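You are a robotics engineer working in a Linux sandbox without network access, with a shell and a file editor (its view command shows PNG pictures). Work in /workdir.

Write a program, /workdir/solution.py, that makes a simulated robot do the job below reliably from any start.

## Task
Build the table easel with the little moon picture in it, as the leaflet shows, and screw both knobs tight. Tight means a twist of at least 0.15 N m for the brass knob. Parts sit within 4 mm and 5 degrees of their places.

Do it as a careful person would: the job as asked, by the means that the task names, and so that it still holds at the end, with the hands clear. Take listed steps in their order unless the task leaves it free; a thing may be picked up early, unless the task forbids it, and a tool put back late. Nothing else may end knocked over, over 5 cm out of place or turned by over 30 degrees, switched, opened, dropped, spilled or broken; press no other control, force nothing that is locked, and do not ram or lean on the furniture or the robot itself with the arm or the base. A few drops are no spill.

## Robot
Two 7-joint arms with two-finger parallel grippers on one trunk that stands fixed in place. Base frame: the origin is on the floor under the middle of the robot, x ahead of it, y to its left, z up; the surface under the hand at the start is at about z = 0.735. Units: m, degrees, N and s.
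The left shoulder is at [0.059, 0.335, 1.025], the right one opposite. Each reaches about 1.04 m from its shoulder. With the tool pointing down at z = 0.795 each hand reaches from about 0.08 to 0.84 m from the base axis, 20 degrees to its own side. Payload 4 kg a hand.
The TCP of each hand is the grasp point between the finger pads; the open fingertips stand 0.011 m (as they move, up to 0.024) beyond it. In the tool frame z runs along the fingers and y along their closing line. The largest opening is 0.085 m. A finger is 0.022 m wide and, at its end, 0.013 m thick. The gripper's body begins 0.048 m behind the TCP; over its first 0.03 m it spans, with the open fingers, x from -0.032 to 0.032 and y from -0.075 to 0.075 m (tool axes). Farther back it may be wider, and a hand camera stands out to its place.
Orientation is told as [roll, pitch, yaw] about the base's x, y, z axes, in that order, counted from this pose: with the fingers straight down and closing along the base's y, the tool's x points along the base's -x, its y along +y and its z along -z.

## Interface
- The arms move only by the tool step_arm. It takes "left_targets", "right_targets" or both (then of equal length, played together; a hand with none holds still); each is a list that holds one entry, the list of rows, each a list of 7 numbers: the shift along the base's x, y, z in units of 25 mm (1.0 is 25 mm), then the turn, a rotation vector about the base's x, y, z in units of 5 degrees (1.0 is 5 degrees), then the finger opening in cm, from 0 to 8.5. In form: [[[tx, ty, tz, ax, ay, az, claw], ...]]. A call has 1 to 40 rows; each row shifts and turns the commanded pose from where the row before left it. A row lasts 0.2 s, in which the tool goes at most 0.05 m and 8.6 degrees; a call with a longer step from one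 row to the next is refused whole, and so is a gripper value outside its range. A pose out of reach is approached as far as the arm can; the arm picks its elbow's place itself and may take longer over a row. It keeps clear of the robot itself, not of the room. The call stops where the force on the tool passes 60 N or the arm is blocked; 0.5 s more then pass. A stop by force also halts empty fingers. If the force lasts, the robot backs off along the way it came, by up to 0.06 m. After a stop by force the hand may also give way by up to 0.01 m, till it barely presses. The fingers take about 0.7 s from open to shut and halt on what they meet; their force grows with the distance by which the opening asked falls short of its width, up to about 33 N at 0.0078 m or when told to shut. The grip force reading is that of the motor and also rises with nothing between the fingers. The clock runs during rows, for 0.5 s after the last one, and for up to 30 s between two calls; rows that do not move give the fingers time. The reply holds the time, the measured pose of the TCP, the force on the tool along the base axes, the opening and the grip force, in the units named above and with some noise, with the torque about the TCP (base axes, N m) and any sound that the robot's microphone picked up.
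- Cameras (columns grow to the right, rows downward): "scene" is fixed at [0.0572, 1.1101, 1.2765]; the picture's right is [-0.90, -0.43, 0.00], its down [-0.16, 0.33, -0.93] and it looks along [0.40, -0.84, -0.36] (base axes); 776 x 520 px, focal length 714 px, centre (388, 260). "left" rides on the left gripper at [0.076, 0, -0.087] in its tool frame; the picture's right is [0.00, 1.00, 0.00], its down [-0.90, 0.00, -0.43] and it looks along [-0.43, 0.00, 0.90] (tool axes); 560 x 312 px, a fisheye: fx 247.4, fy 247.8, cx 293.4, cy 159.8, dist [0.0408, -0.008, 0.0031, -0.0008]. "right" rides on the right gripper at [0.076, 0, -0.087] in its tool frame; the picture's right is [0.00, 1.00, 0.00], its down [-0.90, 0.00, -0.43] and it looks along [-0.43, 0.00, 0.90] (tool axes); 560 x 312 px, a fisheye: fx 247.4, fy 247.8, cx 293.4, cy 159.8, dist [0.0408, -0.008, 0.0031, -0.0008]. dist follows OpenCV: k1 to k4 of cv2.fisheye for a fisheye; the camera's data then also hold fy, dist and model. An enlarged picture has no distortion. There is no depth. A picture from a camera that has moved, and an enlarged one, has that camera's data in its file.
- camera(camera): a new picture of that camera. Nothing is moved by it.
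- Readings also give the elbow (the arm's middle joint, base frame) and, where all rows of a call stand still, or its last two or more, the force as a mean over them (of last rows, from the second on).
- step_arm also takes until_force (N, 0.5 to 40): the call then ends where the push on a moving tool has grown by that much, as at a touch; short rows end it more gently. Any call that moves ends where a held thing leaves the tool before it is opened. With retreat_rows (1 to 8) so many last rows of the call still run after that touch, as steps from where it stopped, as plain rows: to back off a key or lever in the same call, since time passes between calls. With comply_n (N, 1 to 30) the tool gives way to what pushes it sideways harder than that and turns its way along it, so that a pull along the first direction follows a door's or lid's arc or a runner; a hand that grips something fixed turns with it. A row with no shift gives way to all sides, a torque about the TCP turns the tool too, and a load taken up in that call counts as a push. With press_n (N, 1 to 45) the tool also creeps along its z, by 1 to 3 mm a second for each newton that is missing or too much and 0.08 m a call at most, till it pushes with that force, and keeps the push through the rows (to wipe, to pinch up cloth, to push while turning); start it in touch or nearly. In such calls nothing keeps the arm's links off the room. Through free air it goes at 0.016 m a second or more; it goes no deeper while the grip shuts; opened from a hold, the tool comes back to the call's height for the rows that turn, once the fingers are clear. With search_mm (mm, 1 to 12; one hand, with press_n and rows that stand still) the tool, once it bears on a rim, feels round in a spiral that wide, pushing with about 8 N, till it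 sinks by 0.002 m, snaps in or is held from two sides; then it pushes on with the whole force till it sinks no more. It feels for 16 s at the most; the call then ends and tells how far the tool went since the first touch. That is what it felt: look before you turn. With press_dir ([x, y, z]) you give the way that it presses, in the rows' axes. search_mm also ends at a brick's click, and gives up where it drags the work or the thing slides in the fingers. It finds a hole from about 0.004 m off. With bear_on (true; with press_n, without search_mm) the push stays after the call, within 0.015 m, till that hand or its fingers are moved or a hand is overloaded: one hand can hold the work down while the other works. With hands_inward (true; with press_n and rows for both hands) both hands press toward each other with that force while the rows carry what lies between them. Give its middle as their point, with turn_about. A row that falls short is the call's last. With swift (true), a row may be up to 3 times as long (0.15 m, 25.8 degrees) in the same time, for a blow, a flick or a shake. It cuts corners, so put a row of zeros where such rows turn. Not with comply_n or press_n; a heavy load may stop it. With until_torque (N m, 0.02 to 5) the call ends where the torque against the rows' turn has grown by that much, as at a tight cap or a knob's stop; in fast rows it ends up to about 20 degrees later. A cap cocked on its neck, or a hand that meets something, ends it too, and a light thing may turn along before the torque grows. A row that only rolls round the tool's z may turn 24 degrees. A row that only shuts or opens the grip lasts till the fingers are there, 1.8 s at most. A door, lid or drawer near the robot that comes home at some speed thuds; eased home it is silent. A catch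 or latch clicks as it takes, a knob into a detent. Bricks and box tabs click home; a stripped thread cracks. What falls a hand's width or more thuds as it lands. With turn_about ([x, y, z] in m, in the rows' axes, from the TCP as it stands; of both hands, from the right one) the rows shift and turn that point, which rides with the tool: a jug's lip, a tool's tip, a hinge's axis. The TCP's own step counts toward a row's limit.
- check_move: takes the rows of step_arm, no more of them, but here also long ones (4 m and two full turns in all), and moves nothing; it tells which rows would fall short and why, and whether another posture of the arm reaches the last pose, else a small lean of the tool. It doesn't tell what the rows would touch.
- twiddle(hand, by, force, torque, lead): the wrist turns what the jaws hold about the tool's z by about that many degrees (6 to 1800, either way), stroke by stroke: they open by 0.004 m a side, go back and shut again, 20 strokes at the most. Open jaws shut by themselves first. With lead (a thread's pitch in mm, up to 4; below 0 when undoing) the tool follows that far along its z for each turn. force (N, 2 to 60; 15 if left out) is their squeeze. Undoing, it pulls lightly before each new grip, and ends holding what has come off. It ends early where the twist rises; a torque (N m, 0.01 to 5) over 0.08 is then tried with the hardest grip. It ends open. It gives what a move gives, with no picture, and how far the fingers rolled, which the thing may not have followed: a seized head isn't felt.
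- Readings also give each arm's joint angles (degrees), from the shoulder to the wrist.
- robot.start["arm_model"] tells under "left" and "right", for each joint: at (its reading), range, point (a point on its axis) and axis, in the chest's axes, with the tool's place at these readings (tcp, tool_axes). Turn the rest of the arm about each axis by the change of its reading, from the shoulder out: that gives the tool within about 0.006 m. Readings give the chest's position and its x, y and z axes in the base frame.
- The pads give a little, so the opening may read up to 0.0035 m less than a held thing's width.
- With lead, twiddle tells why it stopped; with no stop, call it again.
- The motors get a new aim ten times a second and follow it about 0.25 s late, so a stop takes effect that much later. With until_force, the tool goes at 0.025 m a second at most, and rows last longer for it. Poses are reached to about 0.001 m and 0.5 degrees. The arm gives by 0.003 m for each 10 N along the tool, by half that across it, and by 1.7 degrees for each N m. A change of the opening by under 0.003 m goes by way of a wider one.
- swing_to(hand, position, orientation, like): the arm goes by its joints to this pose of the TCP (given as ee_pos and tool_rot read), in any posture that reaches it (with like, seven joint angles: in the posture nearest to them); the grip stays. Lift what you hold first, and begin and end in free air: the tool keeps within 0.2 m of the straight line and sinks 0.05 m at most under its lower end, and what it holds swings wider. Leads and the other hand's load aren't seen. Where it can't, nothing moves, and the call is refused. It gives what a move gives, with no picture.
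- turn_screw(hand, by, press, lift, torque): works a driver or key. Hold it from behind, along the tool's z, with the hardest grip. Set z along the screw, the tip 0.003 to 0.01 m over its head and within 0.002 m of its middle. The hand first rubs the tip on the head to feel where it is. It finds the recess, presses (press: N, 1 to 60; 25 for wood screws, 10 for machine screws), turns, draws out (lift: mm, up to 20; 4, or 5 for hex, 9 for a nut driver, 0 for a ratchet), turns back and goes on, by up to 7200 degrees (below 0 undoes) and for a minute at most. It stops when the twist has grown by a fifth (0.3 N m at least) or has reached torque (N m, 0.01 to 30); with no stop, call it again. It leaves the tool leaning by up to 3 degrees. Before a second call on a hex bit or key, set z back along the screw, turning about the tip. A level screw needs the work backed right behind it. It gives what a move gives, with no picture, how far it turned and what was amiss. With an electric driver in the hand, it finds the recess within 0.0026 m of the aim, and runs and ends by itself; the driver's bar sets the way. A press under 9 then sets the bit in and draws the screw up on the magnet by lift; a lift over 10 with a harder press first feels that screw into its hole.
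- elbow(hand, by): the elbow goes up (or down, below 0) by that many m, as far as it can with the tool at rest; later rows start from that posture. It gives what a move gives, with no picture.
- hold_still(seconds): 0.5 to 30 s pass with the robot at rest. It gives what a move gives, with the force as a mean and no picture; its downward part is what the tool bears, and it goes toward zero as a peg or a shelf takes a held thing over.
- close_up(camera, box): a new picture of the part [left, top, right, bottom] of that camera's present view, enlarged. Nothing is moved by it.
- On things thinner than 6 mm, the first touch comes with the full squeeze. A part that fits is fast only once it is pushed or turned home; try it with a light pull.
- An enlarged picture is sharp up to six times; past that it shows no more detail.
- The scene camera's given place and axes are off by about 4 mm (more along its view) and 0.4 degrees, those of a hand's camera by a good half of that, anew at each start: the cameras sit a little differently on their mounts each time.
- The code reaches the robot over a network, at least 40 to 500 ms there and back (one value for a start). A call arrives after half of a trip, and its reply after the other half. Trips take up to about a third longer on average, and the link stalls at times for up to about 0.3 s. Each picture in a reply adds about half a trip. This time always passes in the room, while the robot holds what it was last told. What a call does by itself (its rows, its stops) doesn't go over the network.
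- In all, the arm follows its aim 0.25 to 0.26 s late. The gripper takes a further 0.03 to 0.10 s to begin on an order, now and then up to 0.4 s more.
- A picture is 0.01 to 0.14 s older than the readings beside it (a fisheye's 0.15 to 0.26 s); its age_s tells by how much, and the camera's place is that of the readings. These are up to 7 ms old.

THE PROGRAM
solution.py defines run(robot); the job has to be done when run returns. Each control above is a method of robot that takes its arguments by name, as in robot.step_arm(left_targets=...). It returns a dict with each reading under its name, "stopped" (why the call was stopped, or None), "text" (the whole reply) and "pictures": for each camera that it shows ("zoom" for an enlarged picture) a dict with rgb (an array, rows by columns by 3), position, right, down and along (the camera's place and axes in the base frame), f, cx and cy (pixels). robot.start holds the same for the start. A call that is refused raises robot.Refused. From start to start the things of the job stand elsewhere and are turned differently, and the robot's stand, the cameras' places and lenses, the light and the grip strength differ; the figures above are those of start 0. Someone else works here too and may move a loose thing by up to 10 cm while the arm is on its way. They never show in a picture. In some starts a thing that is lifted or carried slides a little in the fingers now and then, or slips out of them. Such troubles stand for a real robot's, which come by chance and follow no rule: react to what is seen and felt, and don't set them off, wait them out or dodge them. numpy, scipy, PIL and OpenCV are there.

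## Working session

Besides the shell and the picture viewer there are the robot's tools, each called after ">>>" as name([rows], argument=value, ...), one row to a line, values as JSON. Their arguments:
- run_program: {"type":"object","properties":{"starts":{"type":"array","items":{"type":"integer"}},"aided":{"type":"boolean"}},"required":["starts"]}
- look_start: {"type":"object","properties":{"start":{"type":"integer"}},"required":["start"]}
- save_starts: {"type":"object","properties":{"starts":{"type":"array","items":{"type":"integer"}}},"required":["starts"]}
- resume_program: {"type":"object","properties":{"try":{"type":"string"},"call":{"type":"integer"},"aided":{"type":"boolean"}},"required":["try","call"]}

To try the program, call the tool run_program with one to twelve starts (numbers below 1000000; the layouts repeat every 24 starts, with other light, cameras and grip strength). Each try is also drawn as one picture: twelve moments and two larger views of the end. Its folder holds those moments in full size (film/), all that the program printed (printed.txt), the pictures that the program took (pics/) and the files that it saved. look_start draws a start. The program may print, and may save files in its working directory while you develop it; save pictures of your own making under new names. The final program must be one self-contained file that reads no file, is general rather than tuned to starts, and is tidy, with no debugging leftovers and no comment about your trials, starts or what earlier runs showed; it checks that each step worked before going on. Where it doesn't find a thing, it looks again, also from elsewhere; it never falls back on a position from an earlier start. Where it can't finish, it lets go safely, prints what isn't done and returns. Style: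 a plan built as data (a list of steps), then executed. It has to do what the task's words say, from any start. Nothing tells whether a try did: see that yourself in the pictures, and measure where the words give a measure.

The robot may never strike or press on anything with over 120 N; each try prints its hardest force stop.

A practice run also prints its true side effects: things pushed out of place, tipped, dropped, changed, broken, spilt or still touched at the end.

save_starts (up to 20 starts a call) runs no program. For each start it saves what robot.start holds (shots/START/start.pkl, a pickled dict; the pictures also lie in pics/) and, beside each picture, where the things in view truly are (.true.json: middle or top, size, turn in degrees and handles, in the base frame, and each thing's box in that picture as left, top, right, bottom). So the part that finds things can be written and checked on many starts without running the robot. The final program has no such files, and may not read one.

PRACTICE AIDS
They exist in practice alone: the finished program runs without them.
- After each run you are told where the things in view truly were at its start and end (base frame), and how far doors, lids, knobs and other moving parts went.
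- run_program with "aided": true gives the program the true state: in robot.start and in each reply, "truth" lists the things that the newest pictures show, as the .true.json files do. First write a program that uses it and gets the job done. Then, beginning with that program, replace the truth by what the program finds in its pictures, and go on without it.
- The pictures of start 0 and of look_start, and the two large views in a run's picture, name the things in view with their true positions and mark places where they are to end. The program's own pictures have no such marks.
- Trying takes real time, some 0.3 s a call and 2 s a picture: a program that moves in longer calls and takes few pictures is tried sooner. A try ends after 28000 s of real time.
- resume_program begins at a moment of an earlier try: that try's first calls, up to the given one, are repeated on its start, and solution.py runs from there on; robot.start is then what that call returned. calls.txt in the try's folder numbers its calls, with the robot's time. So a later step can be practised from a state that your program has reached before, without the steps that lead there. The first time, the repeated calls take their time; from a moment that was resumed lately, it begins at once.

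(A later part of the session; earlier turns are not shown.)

```bash
cd /workdir && cat src/30_arms*
```

```text
# ---------------------------------------------------------------- arms

DOWN = frame(axes=np.diag([-1.0, 1.0, -1.0]))
HAND_CAMERA = frame((0.076, 0, -0.087), np.array([Y, unit(np.array([-0.9026, 0, -0.4306])),
                                                  unit(np.array([-0.4306, 0, 0.9026]))]).T)
SIGHT_LINE = 11.5
OPEN = 0.085
WRIST_BACK = 0.31
UPPER_ARM, FOREARM = 0.421, 0.314
ARM_REACH = 0.727
MOST_DROOP, LEAST_DROOP = 28, 12
EASY_JOINTS = np.array([(-100, 100), (-35, 90), (-100, 100), (4, 136), (-145, 145), (18, 114), (-168, 168)])
HAND_BODY = Boxes.spans((-31, 31, -42, 42, -100, -47), (-20, 20, -74, 74, -96, -31),
                        (-37, 37, -37, 37, -240, -100), (-44, 44, -44, 44, -355, -240),
                        (-53, -28, -15, 15, -121, -82), (30, 78, -48, 48, -169, -139))
CAMERA_BODY = Boxes.spans((62, 101, -15, 15, -116, -81), (30, 70, -8, 8, -126, -100))


def fingertip(width):
    """How far the fingertips stand beyond the TCP at this opening."""
    return np.interp(width, (0, 0.014, 0.028, 0.043, 0.06, 0.075, 0.085),
                     (0.024, 0.0239, 0.0231, 0.0215, 0.0185, 0.0145, 0.011))


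def finger_boxes(width):
    half, tip = width / 2 / MM, fingertip(width) / MM
    return Boxes.join(Boxes.spans((-11, 11, side * half, side * (half + 13), tip - 39, tip),
                                  (-14, 14, side * (half + 1), side * (half + 31), tip - 54, tip - 39),
                                  (-19, 19, side * min(half, 20), side * (half + 14), -60, tip - 50))
                      for side in (-1, 1))


def hand_boxes(width):
    return (HAND_BODY + CAMERA_BODY).grown(2 * MM) + finger_boxes(width)


def viewpoint(target, away, azimuth, lean, yaw):
    """The tool's pose at which its camera looks at a point, leaning from straight down toward an azimuth."""
    sight = spin(Z, azimuth) @ spin(Y, -lean) @ spin(Z, yaw - azimuth)
    axes = (sight @ spin(Y, SIGHT_LINE) @ DOWN)[:3, :3]
    return frame(target + away * sight[:3, 2] - axes @ HAND_CAMERA[:3, 3], axes)


def swing_twist(pose):
    """Split a tool's orientation into its lean from straight down and its turn about itself."""
    axis = cross(-Z, pose[:3, 2])
    swing = unit(axis) * np.arctan2(np.linalg.norm(axis), -pose[2, 2])
    return swing, heading(-rodrigues(-swing) @ pose[:3, 0])


def glide(start, end, long_way=False, step=0.04, angle=8.0):
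    """The poses, one row apart, of a straight move; the hand may turn the long way round."""
    (swing0, twist0), (swing1, twist1) = swing_twist(start), swing_twist(end)
    twist = wrap(twist1 - twist0)
    if long_way:
        twist -= np.copysign(360.0, twist)

    def pose_at(t):
        axes = rodrigues(swing0 + t * (swing1 - swing0)) @ (spin(Z, twist0 + t * twist) @ DOWN)[:3, :3]
        return frame(start[:3, 3] + t * (end[:3, 3] - start[:3, 3]), axes)

    rate = max(angle_between(pose_at(t), pose_at(t + 0.02)) for t in (0.0, 0.49, 0.98)) / 0.02
    count = int(np.ceil(max(distance(start, end) / step, rate / angle, 1)))
    return [pose_at(k / count) for k in range(1, count + 1)]


class Arm:
    """One arm: its readings, and a model that tells how it will follow a path."""

    def __init__(self, name, start):
        self.name = name
        self.side = 1 if name == 'left' else -1
        model = start['arm_model'][name]
        chest = frame(start['chest position'], np.array(start['chest axes']).T)
        self.zero = np.array(model['at'])
        self.limits = np.array(model['range']) + (2, -2)
        self.points = apply(chest, model['point'])
        self.axes = unit(np.array(model['axis']) @ chest[:3, :3].T)
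        self.tool = chest @ frame(model['tcp'], Rotation.from_matrix(np.array(model['tool_axes']).T).as_matrix())
        self.screws = np.zeros((7, 4, 4))
        self.screws[:, :3, :3] = cross(np.eye(3), self.axes[:, None])
        self.screws[:, :3, 3] = cross(self.points, self.axes)
        self.shoulder = self.points[1]
        self.claw, self.mount, self.park, self.posture = OPEN, np.zeros(6), None, None
        self.read(start)
        self.aim, self.samples = self.pose, 1

    def read(self, reply):
        axes = Rotation.from_euler('xyz', reply[f'{self.name}_tool_rot'], degrees=True).as_matrix()
        self.pose = frame(reply[f'{self.name}_ee_pos'], axes) @ DOWN
        self.joints = np.array(reply[f'{self.name}_joint angles'], float)
        self.width = reply[f'{self.name}_gripper_width']
        self.force = np.array(reply[f'{self.name}_ft_force'], float)
        self.torque = np.array(reply[f'{self.name}_wrist_torque'], float)

    def arrived(self, aim):
        """Keep track of the commanded pose, around which the tool comes to rest a little at random."""
        if aim is None or distance(aim, self.pose) > 3 * MM or angle_between(aim, self.pose) > 1.5:
            self.aim, self.samples = self.pose, 1
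        else:
            self.samples = min(self.samples + 1, 4)
            turn = rotation_vector(self.pose @ inverse(aim)) * (angle_between(aim, self.aim) > 0.01)
            self.aim = frame(aim[:3, 3] + (self.pose - aim)[:3, 3] / self.samples,
                             rodrigues(turn / self.samples) @ aim[:3, :3])

    def forward(self, joints):
        """The tool's pose, and each joint's axis and place."""
        angles = np.radians(joints - self.zero)[:, None, None]
        turns = np.eye(4) + np.sin(angles) * self.screws + (1 - np.cos(angles)) * (self.screws @ self.screws)
        chain = np.array(list(itertools.accumulate(turns, np.matmul)))
        axes, points = ((chain[:, :3, :3] @ part[..., None])[..., 0] for part in (self.axes, self.points))
        return chain[-1] @ self.tool, axes, points + chain[:, :3, 3]

    def step(self, joints, goal, spare=0.0):
        """The least change of the joints that takes the tool to a pose nearby, plus a swing of the elbow."""
        for share in (0.5, 1.0, 1.0):
            pose, axes, points = self.forward(joints)
            error = np.r_[goal[:3, 3] - pose[:3, 3], cv2.Rodrigues(goal[:3, :3] @ pose[:3, :3].T)[0].ravel()]
            jacobian = np.hstack([cross(axes, pose[:3, 3] - points), axes]).T
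            joints = joints + spare + np.degrees(np.linalg.solve(jacobian @ jacobian.T + 1e-4 * np.eye(6),
                                                                 error * share) @ jacobian)
            spare = 0.0
        return joints

    def droop(self, joints):
        """How far the elbow is turned from its highest place about the line from shoulder to wrist."""
        points = self.forward(joints)[2]
        along, elbow = unit(points[5] - self.shoulder), points[3] - self.shoulder
        level = unit(cross(along, Z))
        return abs(heading((elbow @ cross(level, along), elbow @ level)))

    def lifted(self, joints):
        """The joint angles after the elbow has been raised with the tool at rest."""
        goal = self.forward(joints)[0]
        for _ in range(20):
            _, axes, points = self.forward(joints)
            spare = 8 * np.linalg.svd(np.hstack([cross(axes, goal[:3, 3] - points), axes]).T)[2][-1]
            joints = self.step(joints, goal, min(spare, -spare, key=lambda way: self.droop(joints + way)))
            if self.droop(joints) < LEAST_DROOP + 3:
                break
        return joints

    def follow(self, joints, path, limits=EASY_JOINTS):
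        """The joint angles along a path, or None where the arm would not get through it within the limits."""
        track = []
        for goal in path:
            before, joints = joints, self.step(joints, goal)
            if self.slack(goal) < 0 or np.abs(joints - before).max() > 35:
                return None
            if self.droop(joints) > MOST_DROOP:
                joints = self.lifted(joints)
            if ((joints < np.minimum(limits[:, 0], before)) | (joints > np.maximum(limits[:, 1], before))).any():
                return None
            track.append(joints)
        return track

    def bends(self, pose):
        """The sizes of the last four joint angles at a pose within reach, with the elbow at its highest."""
        tool = pose[:3, 2]
        reach = pose[:3, 3] - WRIST_BACK * tool - self.shoulder
        length, level = np.linalg.norm(reach), unit(cross(Z, reach))
        at_elbow = np.arccos(np.clip((length ** 2 - UPPER_ARM ** 2 - FOREARM ** 2) / (2 * UPPER_ARM * FOREARM), -1, 1))
        at_wrist = np.arctan2(UPPER_ARM * np.sin(at_elbow), FOREARM + UPPER_ARM * np.cos(at_elbow))
        forearm = rodrigues(level * at_wrist) @ reach / length
        hinge = unit(cross(forearm, tool))
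        return np.abs([np.degrees(at_elbow), heading((hinge @ level, -tool @ level)),
                       np.degrees(np.arccos(np.clip(forearm @ tool, -1, 1))),
                       heading((-hinge @ pose[:3, 1], -hinge @ pose[:3, 0]))])

    def strain(self, pose):
        """A cost for poses near the ends of the joints' ranges or of the reach; infinite beyond them."""
        slack = self.slack(pose)
        if slack < 0.004:
            return np.inf
        bends = self.bends(pose)
        spare = np.minimum(bends - EASY_JOINTS[3:, 0], EASY_JOINTS[3:, 1] - bends)
        if spare.min() < 2:
            return np.inf
        return 0.004 / (slack + 0.01) + (1.5 / (spare[1:] + 3)).sum() + 0.15 * (1 + pose[2, 2])

    def slack(self, pose):
        """How much farther from the shoulder the wrist could go than it is at this pose."""
        return ARM_REACH - np.linalg.norm(pose[:3, 3] - WRIST_BACK * pose[:3, 2] - self.shoulder)

    def within_reach(self, pose):
        """The pose, drawn toward the shoulder if it is out of reach."""
        inward = unit((self.shoulder - pose[:3, 3] + WRIST_BACK * pose[:3, 2]) * (1, 1, 0))
        return shift(*inward * 1.5 * max(0.0, 0.01 - self.slack(pose))) @ pose

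    def link_boxes(self, joints):
        points = self.forward(joints)[2]
        poses, halves = [], []
        for a, b in ((points[1], points[3]), (points[3], points[5])):
            along = unit(b - a)
            across = unit(cross(along, Z + 0.01 * X))
            poses.append(frame((a + b) / 2, np.array([across, cross(along, across), along]).T))
            halves.append((0.046, 0.046, np.linalg.norm(b - a) / 2 + 0.04))
        return Boxes(poses, halves)

    def boxes(self):
        return hand_boxes(self.width).at(self.pose) + self.link_boxes(self.joints)

    def rows(self, path):
        """The rows of step_arm that lead from the commanded pose along a path."""
        rows = []
        for before, after in zip([self.aim, *path], path):
            move = (after[:3, 3] - before[:3, 3]) / 0.025
            turn = np.degrees(rotation_vector(after @ inverse(before))) / 5
            rows.append([float(v) for v in (*move, *turn, self.claw * 100)])
        return rows
```

```bash
cd /workdir && cat src/40_workplace*
```

```text
# ---------------------------------------------------------------- the workplace

WIDE = [143, 0, 443, 200]
MARGIN = 0.012


class Part:
    """A part of the job. Its pose is kept relative to what carries it: a hand, a part, or nothing."""

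    def __init__(self, shape, pose, carrier=None):
        self.shape, self.place, self.lost = shape, None, False
        self.put(pose, carrier)

    def put(self, pose, carrier):
        self.carrier, self.local = carrier, inverse(carrier.pose) @ pose if carrier else pose

    @property
    def pose(self):
        return self.carrier.pose @ self.local if self.carrier else self.local

    @pose.setter
    def pose(self, pose):
        self.put(pose, self.carrier)

    @property
    def middle(self):
        return apply(self.pose, self.shape.middle)

    def boxes(self):
        return self.shape.boxes.at(self.pose)

    def rides(self, thing):
        return thing in (self, self.carrier) or (isinstance(self.carrier, Part) and self.carrier.rides(thing))


class Workplace:
    """The robot, and what it knows of the table and the parts."""

    def __init__(self, robot):
        self.robot = robot
        self.arms = [Arm(name, robot.start) for name in ('left', 'right')]
        self.parts, self.gripped = [], {}
        self.edge, self.leaflet, self.room = None, Boxes(), Boxes.spans((130, 1000, -900, 900, 0, 900))

    # What is where.

    def all(self, shape):
        return [part for part in self.parts if part.shape is shape]

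    def one(self, shape):
        return self.all(shape)[0]

    def held(self, arm):
        return next((part for part in self.parts if part.carrier is arm), None)

    def arm_at(self, y):
        return self.arms[0 if y >= 0 else 1]

    def other(self, arm):
        return self.arms[arm is self.arms[0]]

    def solids(self, *without):
        """The boxes of the parts, but for the given things and all that they carry."""
        return Boxes.join(part.boxes() for part in self.parts if not any(map(part.rides, without)))

    def load(self, thing):
        """The boxes of all the parts that move with a hand or a part, in its own frame."""
        return Boxes.join(part.boxes() for part in self.parts if part.rides(thing)).at(inverse(thing.pose))

    def obstacles(self, arm, *without):
        return self.room + self.other(arm).boxes() + self.solids(arm, *without)

    def screens(self, part):
        """What may hide a part from a camera."""
        return Boxes.join(other.shape.inner.at(other.pose) for other in self.parts
                          if other is not part and not other.lost) + self.leaflet

    @property
    def area(self):
        return (self.edge - 0.01, self.edge + 0.44), (-0.66, 0.66)

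    # Moving.

    def order(self, mover, control, aim=None, **arguments):
        """Call a control that moves an arm, take in the readings and notice what has left the fingers."""
        reply = getattr(self.robot, control)(**arguments)
        for arm in self.arms:
            arm.read(reply)
        mover.arrived(None if reply['stopped'] else aim)
        for arm, width in list(self.gripped.items()):
            if arm.width < width - 4 * MM:
                part = self.let_go(arm)
                part.lost = True
                raise Trouble(f'the {part.shape.name} slipped out of the fingers')
        return reply

    def let_go(self, arm, carrier=None):
        part = self.held(arm)
        part.put(part.pose, carrier)
        self.gripped.pop(arm, None)
        return part

    def drive(self, arm, path, rest=1, **options):
        """Follow a path; returns why the arm was stopped, if it was."""
        path = path + path[-1:] * rest
        for leg in (path[first:first + 40] for first in range(0, len(path), 40)):
            aim = None if {'press_n', 'comply_n'} & set(options) else leg[-1]
            reply = self.order(arm, 'step_arm', aim, **{f'{arm.name}_targets': [arm.rows(leg)]}, **options)
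            if reply['stopped']:
                return reply['stopped']
        return None

    def set_claw(self, arm, opening):
        if abs(opening - arm.claw) > 3 * MM:
            arm.claw = opening
            self.drive(arm, [arm.aim], rest=0)

    def settle(self, arm, goal, pace=0.015):
        """Go straight to a pose nearby, and again if the tool has come to rest too far from it."""
        for _ in range(4):
            if self.drive(arm, glide(arm.aim, goal, step=pace, angle=4)):
                raise Trouble(f'the {arm.name} arm was stopped')
            if distance(arm.pose, goal) < 1.2 * MM and angle_between(arm.pose, goal) < 0.45:
                break

    def feel(self, arm, goal, force, pace=0.005, **options):
        """Shift toward a pose, without turning, till the push grows by `force`; returns the way that is left."""
        start, end = arm.aim[:3, 3], goal[:3, 3]
        path = np.linspace(start, end, 2 + int(np.linalg.norm(end - start) / pace))[1:]
        stopped = self.drive(arm, [frame(point, arm.aim[:3, :3]) for point in path], rest=0, until_force=force, **options)
        return (end - arm.pose[:3, 3]) @ unit(end - start) if stopped else 0.0

    def go(self, arm, goal):
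        """Go to a pose by a clear way."""
        moving = hand_boxes(arm.width) + self.load(arm)
        obstacles = self.obstacles(arm)
        found = route(arm, arm.aim, arm.joints, goal, moving, obstacles) or detour(arm, goal, moving, obstacles)
        if found is None:
            raise Trouble(f'the {arm.name} arm has no clear way')
        self.travel(arm, found[0])

    def travel(self, arm, path):
        """Follow a free path, raising the elbow wherever it has sunk."""
        while path:
            droops = map(arm.droop, itertools.accumulate(path, arm.step, initial=arm.joints))
            count = next((k for k, droop in enumerate(droops) if k and droop > MOST_DROOP), None)
            leg, path = path[:count], path[count or len(path):]
            if self.drive(arm, leg) or distance(arm.pose, leg[-1]) > 0.012:
                raise Trouble(f'the {arm.name} arm did not get through')
            if count:
                self.order(arm, 'elbow', arm.aim, hand=arm.name, by=0.4)

    def park(self, arm):
        """Bring an empty hand to its place over the table, in the arm's usual posture."""
        if distance(arm.pose, arm.park) > 0.01 or angle_between(arm.pose, arm.park) > 3:
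            self.go(arm, arm.park)
        self.set_claw(arm, OPEN)
        if arm.posture is None:
            arm.posture = arm.joints
        if np.abs(arm.joints - arm.posture).max() > 30:
            turn = Rotation.from_matrix((arm.park @ DOWN)[:3, :3]).as_euler('xyz', degrees=True)
            self.order(arm, 'swing_to', hand=arm.name, position=arm.park[:3, 3].tolist(), orientation=turn.tolist(),
                       like=arm.posture.tolist())

    # Seeing.

    def picture(self, arm, subjects=()):
        """An enlarged picture of these parts, or a wide one."""
        box = WIDE
        if subjects:
            lens = self.robot.start['pictures'][arm.name]
            corners = Boxes.join(part.boxes() for part in subjects).grown(0.012).corners().reshape(-1, 3)
            rays = unit(apply(inverse(arm.pose @ HAND_CAMERA), corners))
            pixels = lens['f'] * unit(rays[:, :2]) * np.arccos(rays[:, 2:]) + (lens['cx'], lens['cy'])
            middle = ((pixels.max(0) + pixels.min(0)) / 2).clip((190, 45), (400, 265))
            half = (np.ptp(pixels, axis=0) / 2).clip(45, 150)
            box = np.r_[middle - half, middle + half].clip(0, (560, 312, 560, 312)).astype(int).tolist()
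        own, other = (HAND_BODY + finger_boxes(arm.width)).at(arm.pose), self.other(arm)
        blockers = own + (HAND_BODY + CAMERA_BODY + finger_boxes(other.width)).at(other.pose)
        zoom = self.robot.close_up(camera=arm.name, box=box)['pictures']['zoom']
        return View(zoom, arm.mount, blockers + other.link_boxes(other.joints))

    def aim(self, arm, subjects, away, leans, merit=lambda sight: 0.0, like=None, keep_off=Boxes(), aside=-0.1):
        """Bring a camera to where it sees the parts well; `merit` rates a line of sight."""
        corners = Boxes.join(part.boxes() for part in subjects).corners().reshape(-1, 3)
        target, like = (corners.max(0) + corners.min(0)) / 2, arm.pose if like is None else like
        screens = [self.screens(part) + self.other(arm).boxes() for part in subjects]
        obstacles, options = self.obstacles(arm) + keep_off, []
        for lean, azimuth in itertools.product(leans, range(0, 360, 20)):
            eye = (viewpoint(target, away, azimuth, lean, 0) @ HAND_CAMERA)[:3, 3]
            seen = [1 - screen.hide(apply(part.pose, part.shape.outline(apply(inverse(part.pose), eye))[0]), eye).mean()
                    for part, screen in zip(subjects, screens)]
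            worth = seen[0] + np.mean(seen) + merit(unit(target - eye))
            for yaw in range(0, 360, 30):
                pose = viewpoint(target, away, azimuth, lean, yaw)
                if arm.side * (apply(pose, -WRIST_BACK * Z) - target)[1] > aside:
                    options.append((angle_between(pose, like) / 400 + arm.strain(pose) - worth, pose))
        hand = hand_boxes(OPEN)
        clear = (pose for cost, pose in sorted(options, key=lambda option: option[0])
                 if cost < np.inf and hand.at(pose).gap(obstacles) > 0.025)
        for pose in itertools.islice(clear, 30):
            found = route(arm, arm.aim, arm.joints, pose, hand, obstacles)
            if found:
                self.set_claw(arm, OPEN)
                return self.travel(arm, found[0])
        raise Trouble(f'the {arm.name} camera has no clear view of the {subjects[0].shape.name}')

    def refit(self, part, views, spread=ON_TABLE, pivot=None, nudges=(np.eye(4),), windows=COARSE):
        """Correct a part's pose from the views; False if it is not about where it was thought to be."""
        pivot = frame(part.middle) if pivot is None else pivot
        guesses = [pivot @ nudge @ inverse(pivot) @ part.pose for nudge in nudges]
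        pose = best_fit(part.shape, guesses, views, self.screens(part), spread=spread, pivot=pivot, windows=windows)
        if pose is not None:
            part.pose = pose
        return pose is not None


# ---------------------------------------------------------------- planning

def rehearse(arm, joints, path, moving, obstacles, margin, limits=EASY_JOINTS):
    """The joint angles at the end of a path, or None if the arm would not get through it clear."""
    if any(moving.at(pose).gap(obstacles, 0.02) < margin for pose in path):
        return None
    track = arm.follow(joints, path, limits)
    if track is None or any(arm.link_boxes(step).gap(obstacles, 0.02) < 0.005 for step in track[::-2]):
        return None
    return track[-1]


def margin_between(start, goal, moving, obstacles):
    """The clearance to keep on the way: the usual one, unless one end of the way has less."""
    return min(MARGIN, *(moving.at(pose).gap(obstacles) - MM for pose in (start, goal)))


def route(arm, start, joints, goal, moving, obstacles):
    """A plain, clear path from one pose to another, with the joint angles at its end, or None."""
    def raised(pose, height):
        return arm.within_reach(shift(z=max(0.0, height - pose[2, 3])) @ pose)

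    def upright(pose):
        return arm.within_reach(frame(pose[:3, 3], (spin(Z, swing_twist(pose)[1]) @ DOWN)[:3, :3]))

    if moving.at(goal).gap(obstacles) < 0 or arm.slack(goal) < 0:
        return None
    margin, top = margin_between(start, goal, moving, obstacles), max(start[2, 3], goal[2, 3])
    ways = [[goal]] + [[raised(start, top + more), raised(goal, top + more), goal] for more in (0, 0.05, 0.12)]
    for height in (max(top + 0.05, 0.95), 1.1):
        first, last = raised(start, height), raised(goal, height)
        ways.append([first, upright(first), upright(last), last, goal])
    for long_way, way in itertools.product((False, True), ways):
        path = []
        for a, b in zip([start, *way], way):
            if distance(a, b) > MM or angle_between(a, b) > 0.5 or b is goal:
                path += path[-1:] + glide(a, b, long_way and abs(wrap(swing_twist(a)[1] - swing_twist(b)[1])) > 1)
        end = rehearse(arm, joints, path, moving, obstacles, margin)
        if end is not None:
            return path, end
    return None


def detour(arm, goal, moving, obstacles, tries=500):
    """A clear path by way of random poses, using the joints' whole range; or None."""
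    if moving.at(goal).gap(obstacles) < 0 or arm.slack(goal) < 0:
        return None
    dice, margin = np.random.default_rng(0), margin_between(arm.aim, goal, moving, obstacles)
    reached = [([arm.aim], arm.joints)]
    for _ in range(tries):
        path, joints = reached[int(len(reached) * dice.random() ** 2)]
        swing, twist = swing_twist(path[-1])
        axes = rodrigues(swing * dice.random() ** 0.5) @ (spin(Z, twist + dice.normal(0, 50)) @ DOWN)[:3, :3]
        around = (path[-1] if dice.random() < 0.7 else goal)[:3, 3]
        leg = glide(path[-1], frame(around + dice.normal((0, 0.02 * arm.side, 0.06), 0.06), axes))
        joints = rehearse(arm, joints, leg, moving, obstacles, margin, arm.limits)
        if joints is not None:
            reached.append((path + leg + leg[-1:], joints))
            for long_way in (False, True):
                rest = glide(leg[-1], goal, long_way)
                end = rehearse(arm, joints, rest, moving, obstacles, margin, arm.limits)
                if end is not None:
                    return reached[-1][0][1:] + rest, end
    return None
```

```bash
cd /workdir && cat src/50_handling*
```

```text
# ---------------------------------------------------------------- grips and carrying

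Grip = namedtuple('Grip', 'pose width cost')
Move = namedtuple('Move', 'arm grip target way')
STAND_OFF = shift(z=-0.06)


def pinches(floor, width, spots, turns, leans, low=0.002):
    """Grips in a part's frame. The fingertips end `low` over a floor frame, around a spot (x, y, cost) of it.

    At turn 0 they close along the floor's y, with the camera toward -x; a lean above 0 raises the camera.
    """
    grips = []
    for (x, y, cost), turn, (rank, lean) in itertools.product(spots, turns, enumerate(leans)):
        tip = shift(-np.clip(lean * 0.0003, -0.007, 0.007), 0, low + 0.011 * abs(np.sin(np.radians(lean))))
        pose = floor @ shift(x, y) @ spin(Z, turn) @ tip @ spin(Y, lean) @ DOWN @ shift(z=-fingertip(width))
        grips.append(Grip(pose, width, cost + 0.1 * rank))
    return grips


BOTH_WAYS, ALL_ROUND = (0, 180), range(0, 360, 30)
MIDDLE = [(0, -0.0075, 0), (0.02, -0.0075, 0.2), (-0.02, -0.0075, 0.2)]
ALONG_MAST = [(0.1, 0, 0), (0.085, 0, 0.15), (0.12, 0, 0.15), (0.14, 0, 0.4), (0.07, 0, 0.5)]
MOUNTING_GRIPS = {
    MAST: pinches(inverse(MAST.rest), 0.014, ALONG_MAST, [180], (-25, -12, 0, 10))
    + pinches(inverse(MAST.rest), 0.014, ALONG_MAST, [0], (25, 12, 0, 40, -10)),
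    LEDGE: pinches(shift(z=PLATE), 0.005, [(0, -0.0265, 0)], BOTH_WAYS, (0,), low=0.0006),
    PICTURE: pinches(shift(z=0.086), 0.015, [(0, 0, 0), (0.02, 0, 0.2), (-0.02, 0, 0.2)], BOTH_WAYS, (0, 15, -15)),
    BAR: pinches(np.eye(4), 0.043, MIDDLE, BOTH_WAYS, (0, 15, -15, 30, -30)),
    KNOB: pinches(np.eye(4), 0.0255, [(0, 0, 0)], ALL_ROUND, (0,)),
}
SHIFTING_GRIPS = {
    BASE: pinches(SEAT @ shift(z=-0.027), 0.034, [(0, 0, 0)], BOTH_WAYS, (0, 20, -20)),
    MAST: pinches(inverse(MAST.rest), 0.014, [(0.085, 0, 0), (0.05, 0, 0.3), (0.12, 0, 0.3), (0.02, 0, 0.6)],
                  BOTH_WAYS, (0, 25, -25)),
    LEDGE: pinches(np.eye(4), 0.043, MIDDLE, BOTH_WAYS, (0, 25, -25)),
    HOLDER: (pinches(np.eye(4), 0.08, [(0, -0.029, 0)], [-90], (50, 60))
             + pinches(np.eye(4), 0.08, [(0, -0.029, 0.1)], [90], (-30, -22, -38))),
    BAR: MOUNTING_GRIPS[BAR],
    KNOB: pinches(np.eye(4), 0.0255, [(0, 0, 0)], ALL_ROUND, (0, 20, -20, 35, -35, 50)),
}


def picking(part_pose, grip, rise):
    pick = part_pose @ grip.pose
    return [pick @ STAND_OFF, pick, shift(z=rise) @ pick]


def placing(target, grip, way):
    put = target @ grip.pose
    return [target @ shift(*offset) @ grip.pose for offset in way] + [put, put @ STAND_OFF]


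def room_to_open(arm, grip, poses, obstacles):
    """How wide the fingers have room to open at all of these poses; 0 if there is no room or no reach."""
    if max(map(arm.strain, poses)) < np.inf:
        for opening in (min(OPEN, grip.width + 0.018), min(OPEN, grip.width + 0.008)):
            hand = hand_boxes(opening) + finger_boxes(grip.width)
            if all(hand.at(pose).gap(obstacles, 0.01) > 0.4 * MM for pose in poses):
                return opening
    return 0


def choose_move(work, part, grips, targets, way, rise):
    """The easiest way to carry a part to one of the targets, rehearsed from end to end, or None."""
    load, options = work.load(part), []
    obstacles = {arm: work.obstacles(arm, part) for arm in work.arms}
    for arm, grip in itertools.product(work.arms, grips):
        picks = picking(part.pose, grip, rise)
        opening = room_to_open(arm, grip, picks, obstacles[arm])
        if opening and hand_boxes(opening).at(grip.pose).gap(load) > 0:
            for target in targets:
                puts = placing(target, grip, way)
                strain = max(map(arm.strain, puts))
                if strain < np.inf:
                    cost = (grip.cost + 0.3 * (opening < min(OPEN, grip.width + 0.01)) + distance(arm.pose, picks[1])
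                            + angle_between(arm.pose, picks[1]) / 900 + angle_between(picks[1], puts[0]) / 400
                            + max(map(arm.strain, picks)) + strain)
                    options.append((cost, Move(arm, grip, target, way), picks, puts))
    roomy = (option[1:] for option in sorted(options, key=lambda option: option[0])
             if room_to_open(*option[1][:2], option[3], obstacles[option[1].arm]))
    for move, picks, puts in itertools.islice(roomy, 16):
        if rehearse_move(move, picks, puts, load.at(inverse(move.grip.pose)), load.at(part.pose), obstacles[move.arm]):
            return move
    return None


def rehearse_move(move, picks, puts, load, standing, obstacles):
    arm, hand = move.arm, hand_boxes(move.grip.width)

    def straight(joints, poses):
        path = [pose for a, b in zip(poses, poses[1:]) for pose in glide(a, b)]
        return rehearse(arm, joints, path, hand, obstacles, 0)

    found = route(arm, arm.pose, arm.joints, picks[0], hand_boxes(OPEN), obstacles + standing)
    joints = found and straight(found[1], picks)
    found = joints is not None and route(arm, picks[-1], joints, puts[0], hand + load, obstacles)
    return bool(found) and straight(found[1], puts) is not None


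def look_closely(work, arm, part, like):
    """Fit a loose part from near by, just before it is gripped."""
    riders = [other for other in work.parts if other.rides(part)]
    work.aim(arm, riders, 0.26, (10, 25, 40), like=like)
    check_loose(work, part, [work.picture(arm, riders)])


def check_loose(work, part, views, spread=(6, 6, 0.05, 0.02, 0.02, 4)):
    before = part.pose
    upright = frame(before[:3, 3], before[:3, :3])
    if part.shape is PICTURE:
        seen = work.refit(part, views, (6, 6, 0.3, 3, 0.1, 4), upright, windows=COARSE[1:])
    else:
        seen = work.refit(part, views, spread, windows=COARSE[2:])
    if not seen:
        part.lost = True
        raise Trouble(f'the {part.shape.name} is no longer where it was')


def pick_up(work, part, move, rise):
    arm, grip = move.arm, move.grip
    look_closely(work, arm, part, part.pose @ grip.pose)
    work.go(arm, part.pose @ grip.pose @ STAND_OFF)
    check_loose(work, part, [work.picture(arm, [part])], (1.5, 1.5, 0.05, 0.02, 0.02, 0.7))
    pick = part.pose @ grip.pose
    opening = room_to_open(arm, grip, [pick], work.obstacles(arm, part))
    if not opening:
        raise Trouble(f'there is no room to grip the {part.shape.name}')
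    work.set_claw(arm, opening)
    work.settle(arm, pick @ shift(z=-0.035))
    blocked = work.feel(arm, pick, 6) > 3 * MM
    if not blocked:
        work.set_claw(arm, 0.0)
    if blocked or not -4.5 * MM < arm.width - grip.width < 2 * MM:
        work.set_claw(arm, opening)
        work.settle(arm, arm.pose @ STAND_OFF)
        part.lost = True
        raise Trouble(f'the fingers did not close on the {part.shape.name}')
    part.put(arm.pose @ shift(y=-(inverse(arm.pose) @ pick)[1, 3]) @ frame((inverse(arm.pose) @ pick)[:3, 3])
             @ inverse(grip.pose), arm)
    work.gripped[arm] = arm.width
    work.drive(arm, glide(arm.aim, shift(z=rise) @ arm.aim, step=0.012), rest=0)


def release(work, move, carrier=None):
    """Open the fingers and draw the hand back."""
    arm, grip = move.arm, move.grip
    opening = room_to_open(arm, grip, [arm.pose], work.obstacles(arm)) or min(OPEN, grip.width + 0.008)
    work.let_go(arm, carrier)
    work.set_claw(arm, opening)
    work.drive(arm, glide(arm.aim, arm.aim @ STAND_OFF, step=0.015))


def set_down(work, move):
    """Stand the held part on the table at the move's target."""
    arm, part = move.arm, work.held(move.arm)
    put = move.target @ inverse(part.local)
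    work.go(arm, move.target @ shift(*move.way[0]) @ inverse(part.local))
    work.feel(arm, shift(z=0.004) @ put, 3)
    work.feel(arm, shift(z=-0.002) @ put, 2, pace=0.001)
    release(work, move)


def free_sites(work, part, turns):
    """Poses on the table where a part would stand clear of everything, the nearest first."""
    load, others = work.load(part), work.solids(part) + work.room.at(shift(z=-0.02))
    spots = table_grid(((work.edge + 0.03, work.edge + 0.32), (-0.4, 0.45)), 0.02, 0).reshape(-1, 3)
    here = part.middle * (1, 1, 0) + TABLE_Z * Z
    options = sorted(itertools.product(range(len(spots)), turns),
                     key=lambda option: np.linalg.norm(spots[option[0]] - here) + abs(option[1]) / 1500)
    for k, turn in options:
        pose = frame(spots[k]) @ spin(Z, turn) @ frame(-here) @ part.pose
        there = load.at(pose)
        if there.corners()[..., 0].min() > work.edge + 0.01 and there.gap(others) > 0.014:
            yield pose


def shift_part(work, part, sites):
    """Carry a loose part to the first of these sites that an arm can bring it to."""
    for site in itertools.islice(sites, 12):
        up = site[2, :3]
        move = choose_move(work, part, SHIFTING_GRIPS[part.shape], [site], [0.035 * up], 0.035)
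        if move:
            pick_up(work, part, move, 0.035)
            return set_down(work, move)
    raise Trouble(f'there is no way to move the {part.shape.name}')
```

```bash
cd /workdir && cat src/60_steps*
```

```text
# ---------------------------------------------------------------- finding the parts

KIT = (BASE, PICTURE, LEDGE, BAR, MAST, MAST, KNOB, KNOB)
MORE_SPOTS = ((0.25, 0.1), (0.25, 0.35), (0.05, 0.15), (0.1, -0.15), (0.1, -0.42), (0.3, 0.22), (0.12, 0.5))


def look_down(work, x, y, lean=0):
    """A wide picture of the table around a point, which is given from the table's front edge."""
    arm = work.arm_at(y)
    work.go(arm, arm.within_reach(viewpoint(np.array([work.edge + x, y, TABLE_Z]), 0.43, 0, lean, 180)))
    return work.picture(arm)


def find_table(work):
    """Find the table's front edge and the leaflet that stands on it."""
    for arm in work.arms:
        work.go(arm, viewpoint(np.array([0.55, 0.22 * arm.side, TABLE_Z]), 0.45, 0, 0, 90 * arm.side))
    views = [work.picture(arm) for arm in work.arms]
    for arm in work.arms:
        work.go(arm, viewpoint(np.array([0.5, 0.25 * arm.side, TABLE_Z]), 0.45, 0, 0, 180))
    views += [work.picture(arm) for arm in work.arms]
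    table = best_fit(TABLE, [on_table(x, 0, 0) for x in np.arange(0.2, 0.7, 0.015)], views, Boxes(), 3.5,
                     spread=(20, 0.01, 0.01, 0.01, 0.01, 0.3))
    if table is None:
        raise Trouble('the edge of the table is not in sight')
    work.edge = table[0, 3]
    for arm in work.arms:
        arm.park = viewpoint(np.array([work.edge + 0.15, 0.28 * arm.side, TABLE_Z]), 0.45, -45 * arm.side, 12, 180)
        work.park(arm)
    work.views = views + [work.picture(arm) for arm in work.arms]
    guesses = [on_table(work.edge + x, y, -90) for x in (0.21, 0.235) for y in np.arange(-0.45, 0.15, 0.02)]
    leaflet = best_fit(LEAFLET, guesses, work.views, Boxes(), 3.5, spread=(20, 20, 0.05, 0.02, 0.02, 3))
    if leaflet is None:
        raise Trouble('the leaflet is not in sight')
    work.leaflet = LEAFLET.boxes.at(leaflet)
    work.room = TABLE.boxes.at(on_table(work.edge, 0, 0)) + work.leaflet.grown(0.004)


def search_table(work, shape, views, part=None, tolerance=0.6):
    """Find a thing in the views; if it is not there, look from other places too."""
    for spot in (None, *MORE_SPOTS):
        if spot:
            views.append(look_down(work, *spot, lean=10))
        pose = search(shape, views, work.screens(part), work.area, tolerance)
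        if pose is not None:
            return pose
    raise Trouble(f'the {shape.name} is not in sight')


def calibrate(work, base, views):
    """Find how each camera sits on its hand, from near views of the base."""
    for arm in work.arms:
        for yaw, lean, azimuth in ((180, 15, 0), (90, 25, -90), (250, 10, -45)):
            work.go(arm, viewpoint(base.middle, 0.24, azimuth * arm.side, lean, yaw * arm.side))
            views = views + [work.picture(arm, [base])]
        work.park(arm)
    base.pose = fit(BASE, base.pose, views, work.leaflet, windows=(8, 6, 4, 3, 2, 1, 1), calibrate=True)
    if min(support(BASE, base.pose, [view], work.leaflet)[1] for view in views[-6:]) < ENOUGH_EDGES:
        work.views = []
        raise Trouble('the base did not stay in its place')


def find_parts(work):
    work.parts = []
    views = work.views + [look_down(work, 0.16, y) for y in (0.62, 0.42, 0.08)]
    work.park(work.arms[0])
    views += [look_down(work, 0.12, y) for y in (-0.08, -0.42)]
    work.park(work.arms[1])
    for shape in KIT:
        work.parts.append(Part(shape, search_table(work, shape, views, tolerance=3.5 if shape is BASE else 0.6)))
        if shape is BASE:
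            calibrate(work, work.parts[0], views)
        if shape is PICTURE:
            find_holder(work, views)
    work.room += clutter(views, work.solids() + work.leaflet, ((work.edge + 0.005, work.edge + 0.435), (-0.8, 0.9)))


def find_holder(work, views):
    picture = work.one(PICTURE)
    work.parts = [part for part in work.parts if part.shape is not HOLDER]
    holder = Part(HOLDER, picture.pose @ inverse(PICTURE.rest))
    work.parts.append(holder)
    work.refit(holder, views, (3, 3, 0.05, 0.02, 0.02, 1), windows=FINE)
    picture.put(picture.pose, holder)


def review(work):
    """Park the empty hands and see that the loose parts are where they were; find those that are not."""
    arms = [arm for arm in work.arms if not work.held(arm)]
    for arm in arms:
        work.park(arm)
    views = [work.picture(arm) for arm in arms]
    loose = [part for part in work.parts if part.carrier is None and part.shape is not HOLDER
             or part.shape is PICTURE and part.carrier.shape is HOLDER]
    for part in loose:
        core = apply(part.pose, part.shape.core)
        in_sight = max(view.shows(core, work.screens(part)).mean() for view in views) > 0.7
        if in_sight and support(part.shape, part.pose, views, work.screens(part), 2.0)[1] < ENOUGH_EDGES:
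            part.lost = True
    for part in work.parts:
        if part.lost:
            part.pose = search_table(work, part.shape, views, part)
            part.lost = False
            if part.shape is PICTURE:
                find_holder(work, views)
    for arm in arms:
        work.park(arm)


# ---------------------------------------------------------------- mounting

Fitting = namedtuple('Fitting', 'shape places turns way entry rise fasten')
SHOULDER = MAST_LENGTH - SOCKET_DEPTH
IN_HAND = (3, 0.4, 3, 0.6, 4, 0.6)
SLIPS = [shift(x * MM, 0, z * MM) @ spin(Y, turn) for x, z, turn in (
    (0, 0, 0), (8, 0, 0), (-8, 0, 0), (0, 7, 0), (0, 0, 8), (0, 0, -8))]


def open_places(work, fitting):
    taken = [part.place for part in work.all(fitting.shape) if part.place is not None]
    return [place for place in fitting.places if not any(place is other for other in taken)]


def targets(fitting, base_pose, place):
    return [base_pose @ SEAT @ place @ spin(Z, turn) for turn in fitting.turns]


def workable(work, base_pose):
    """Whether, with the base at this pose, every part can be brought to its place by the arm on its side."""
    built = BASE.boxes.at(base_pose)
    for fitting in FITTINGS:
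        arm = work.arm_at(work.one(fitting.shape).middle[1])
        standing = work.room + (work.one(PICTURE).boxes() if fitting.shape in (MAST, LEDGE) else Boxes())
        for place in sorted(fitting.places, key=lambda place: -distance(base_pose @ place, frame(arm.shoulder))):
            puts = ((grip, placing(target, grip, fitting.way)) for grip in MOUNTING_GRIPS[fitting.shape]
                    for target in targets(fitting, base_pose, place))
            if not any(min(map(arm.slack, poses)) > 0.01 and room_to_open(arm, grip, poses, standing + built)
                       for grip, poses in puts):
                return False
            built += fitting.shape.boxes.at(base_pose @ SEAT @ place)
    return True


def place_base(work):
    """Leave the base where it is if the easel can be built there; else turn and shift it."""
    base = work.one(BASE)
    if not workable(work, base.pose):
        review(work)
        turns = [0] + [wrap(yaw - heading(base.pose[:3, 0])) for yaw in (90, -90)]
        shift_part(work, base, (site for site in free_sites(work, base, turns) if workable(work, site)))
        review(work)


def choose_mounting(work, fitting, part):
    base = work.one(BASE)
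    shoulder = frame(work.arm_at(part.middle[1]).shoulder)
    for place in sorted(open_places(work, fitting), key=lambda place: -distance(base.pose @ place, shoulder)):
        move = choose_move(work, part, MOUNTING_GRIPS[part.shape], targets(fitting, base.pose, place),
                           fitting.way, fitting.rise)
        if move:
            return move, place
    return None


def bring_nearer(work, fitting, part):
    """Move a part that cannot be mounted from where it lies to where it can."""
    mover = part.carrier or part
    origin = mover.pose

    def suits(site):
        mover.pose = site
        easy = work.arm_at(part.middle[1]).slack(frame(part.middle + 0.08 * Z) @ DOWN) > 0.02
        found = easy and choose_mounting(work, fitting, part)
        mover.pose = origin
        return bool(found)

    turns = [0] if part.shape in (KNOB, PICTURE) else [0, 45, -45, 90, -90, 180]
    sites = (site for site in free_sites(work, mover, turns) if distance(site, origin) > 0.025 or
             angle_between(site, origin) > 10)
    shift_part(work, mover, filter(suits, sites))


def measure(work, part, views):
    """Fit the easel, and the held part as it sits in the fingers."""
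    base, arm = work.one(BASE), part.carrier
    if not work.refit(base, views, (2, 2, 0.05, 0.02, 0.02, 1.5), windows=COARSE[2:]):
        base.lost = True
        raise Trouble('the base is no longer where it was')
    for mast in work.all(MAST):
        if mast.place is not None:
            work.refit(mast, views, (0.2, 0.2, 0.5, 0.7, 0.7, 0.7), mast.pose @ shift(z=SOCKET_DEPTH / 2), windows=FINE)
    if not work.refit(part, views, IN_HAND, arm.pose, SLIPS, COARSE[2:]):
        raise Trouble(f'the {part.shape.name} is not plain to see in the fingers')


def aligned(work, fitting, place, target):
    """A target, moved onto the masts as they really stand."""
    masts = [mast for mast in work.all(MAST) if mast.place is not None]
    if fitting.shape is MAST:
        return target
    if fitting.shape is KNOB:
        masts = [mast for mast in masts if mast.place[0, 3] == place[0, 3]]
    seat = work.one(BASE).pose @ SEAT
    tops = np.array([apply(mast.pose, MAST_LENGTH * Z) for mast in masts])
    meant = np.array([apply(seat @ mast.place, MAST_LENGTH * Z) for mast in masts])
    offset = (tops - meant).mean(0)
    return shift(*(offset - seat[:3, 2] * (offset @ seat[:3, 2]))) @ target


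def insert(work, fitting, part, move, place):
    """Line the held part up by sight, then slide it home by feel."""
    arm, base = move.arm, work.one(BASE)
    watcher, in_base = work.other(arm), inverse(base.pose) @ move.target
    subjects = [part, base] + [mast for mast in work.all(MAST) if mast.place is not None]

    def tool_at(*offset):
        return aligned(work, fitting, place, base.pose @ in_base) @ shift(*offset) @ inverse(part.local)

    def tool_over(height):
        """Where the tool, turned as it is, holds the part so high over its place."""
        return shift(*(tool_at(0, 0, height) @ part.local - part.pose)[:3, 3]) @ arm.pose

    work.go(arm, tool_at(*fitting.way[0]))
    work.settle(arm, tool_at(*fitting.way[1]))
    swept = Boxes.join(hand_boxes(OPEN).at(pose) for pose in (tool_at(0, 0, 0), tool_at(0, 0, 0) @ STAND_OFF))
    watch = dict(away=0.33, leans=(35, 50, 65), keep_off=swept, aside=0.12)
    work.aim(watcher, subjects, merit=lambda sight: 0.5 * abs(sight @ arm.pose[:3, 1]), **watch)
    views = [work.picture(watcher, subjects), work.picture(arm, [part])]
    first = views[0].pose[:3, 2]
    work.aim(watcher, subjects, merit=lambda sight: -1.5 * abs(sight @ first), **watch)
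    views.append(work.picture(watcher, subjects))
    measure(work, part, views)
    work.settle(arm, tool_at(*fitting.way[1]))
    work.feel(arm, tool_over(fitting.entry + 0.003), 4)
    fitting.fasten(work, move, tool_over, fitting.entry)
    part.place = place
    release(work, move, base)
    part.pose = base.pose @ in_base
    if not work.refit(part, [work.picture(watcher, subjects)], (2, 2, 3, 2, 2, 2), part.pose, windows=COARSE[2:]):
        print(f'the {part.shape.name} is not plain to see in its place')
    work.park(watcher)


def push_home(work, move, tool_over, entry):
    """Slide the held part down to its place; where it catches on a rim, feel round for the way in."""
    arm, down = move.arm, (-move.target[:3, 2]).tolist()
    for _ in range(3):
        caught = (work.feel(arm, tool_over(max(entry - 0.006, 0.002)), 3, pace=0.001) > MM
                  or entry > 0.012 and work.feel(arm, tool_over(0.002), 8, pace=0.004) > MM)
        if caught:
            work.drive(arm, [arm.aim], rest=2, press_n=10, press_dir=down, search_mm=3)
        if distance(arm.pose, tool_over(0)) < 5 * MM:
            return work.drive(arm, [arm.aim], rest=7, press_n=10, press_dir=down)
    raise Trouble('the part did not go in')


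def screw_on(work, move, tool_over, entry):
    arm = move.arm
    work.feel(arm, tool_over(0), 3, pace=0.0007)
    work.gripped.pop(arm)
    for _ in range(3):
        work.order(arm, 'twiddle', hand=arm.name, by=1800, force=20, torque=0.2, lead=1.0)
    arm.claw = 0.0


FITTINGS = (
    Fitting(MAST, [shift(x, 0, -SOCKET_DEPTH) for x in MAST_X], (0, 90, 180, 270),
            [(0, 0, 0.075), (0, 0, 0.048)], SOCKET_DEPTH, 0.04, push_home),
    Fitting(LEDGE, [np.eye(4)], [0], [(0, 0, 0.175), (0, 0, 0.157)], SHOULDER, 0.04, push_home),
    Fitting(PICTURE, [shift(0, -0.015, PLATE)], [0], [(0, -0.03, 0.04), (0, -0.005, 0.02)], 0.006, 0.045, push_home),
    Fitting(BAR, [shift(z=SHOULDER - 0.006)], [0], [(0, 0, 0.06), (0, 0, 0.038)], STUD_LENGTH, 0.04, push_home),
    Fitting(KNOB, [shift(x, 0, SHOULDER + PLATE) for x in MAST_X], ALL_ROUND,
            [(0, 0, 0.045), (0, 0, 0.022)], STUD_LENGTH - PLATE, 0.04, screw_on),
)


def mount(work, fitting):
    """Bring one loose part of this kind to a free place of its own, and fasten it."""
    review(work)
    loose = sorted((part for part in work.all(fitting.shape) if part.place is None), key=lambda part: part.middle[0])
    for part in loose:
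        found = choose_mounting(work, fitting, part)
        if found:
            break
    else:
        part = loose[0]
        bring_nearer(work, fitting, part)
        review(work)
        found = choose_mounting(work, fitting, part)
    if not found:
        raise Trouble(f'there is no way to mount the {part.shape.name}')
    pick_up(work, part, found[0], fitting.rise)
    insert(work, fitting, part, *found)


def clear_hands(work):
    for arm in work.arms:
        work.park(arm)


# ---------------------------------------------------------------- the plan

Step = namedtuple('Step', 'words action arguments')
MASTS, LEDGES, PICTURES, BARS, KNOBS = FITTINGS
PLAN = [
    Step('find the table', find_table, ()),
    Step('find the parts', find_parts, ()),
    Step('set the base within reach', place_base, ()),
    Step('put in the first mast', mount, (MASTS,)),
    Step('put in the second mast', mount, (MASTS,)),
    Step('slide the ledge down the masts', mount, (LEDGES,)),
    Step('stand the picture on the ledge', mount, (PICTURES,)),
    Step('put the top bar on the studs', mount, (BARS,)),
    Step('screw the first knob tight', mount, (KNOBS,)),
    Step('screw the second knob tight', mount, (KNOBS,)),
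    Step('take the hands away', clear_hands, ()),
]


def run(robot):
    work = Workplace(robot)
    for step in PLAN:
        print(step.words)
        step.action(work, *step.arguments)
```

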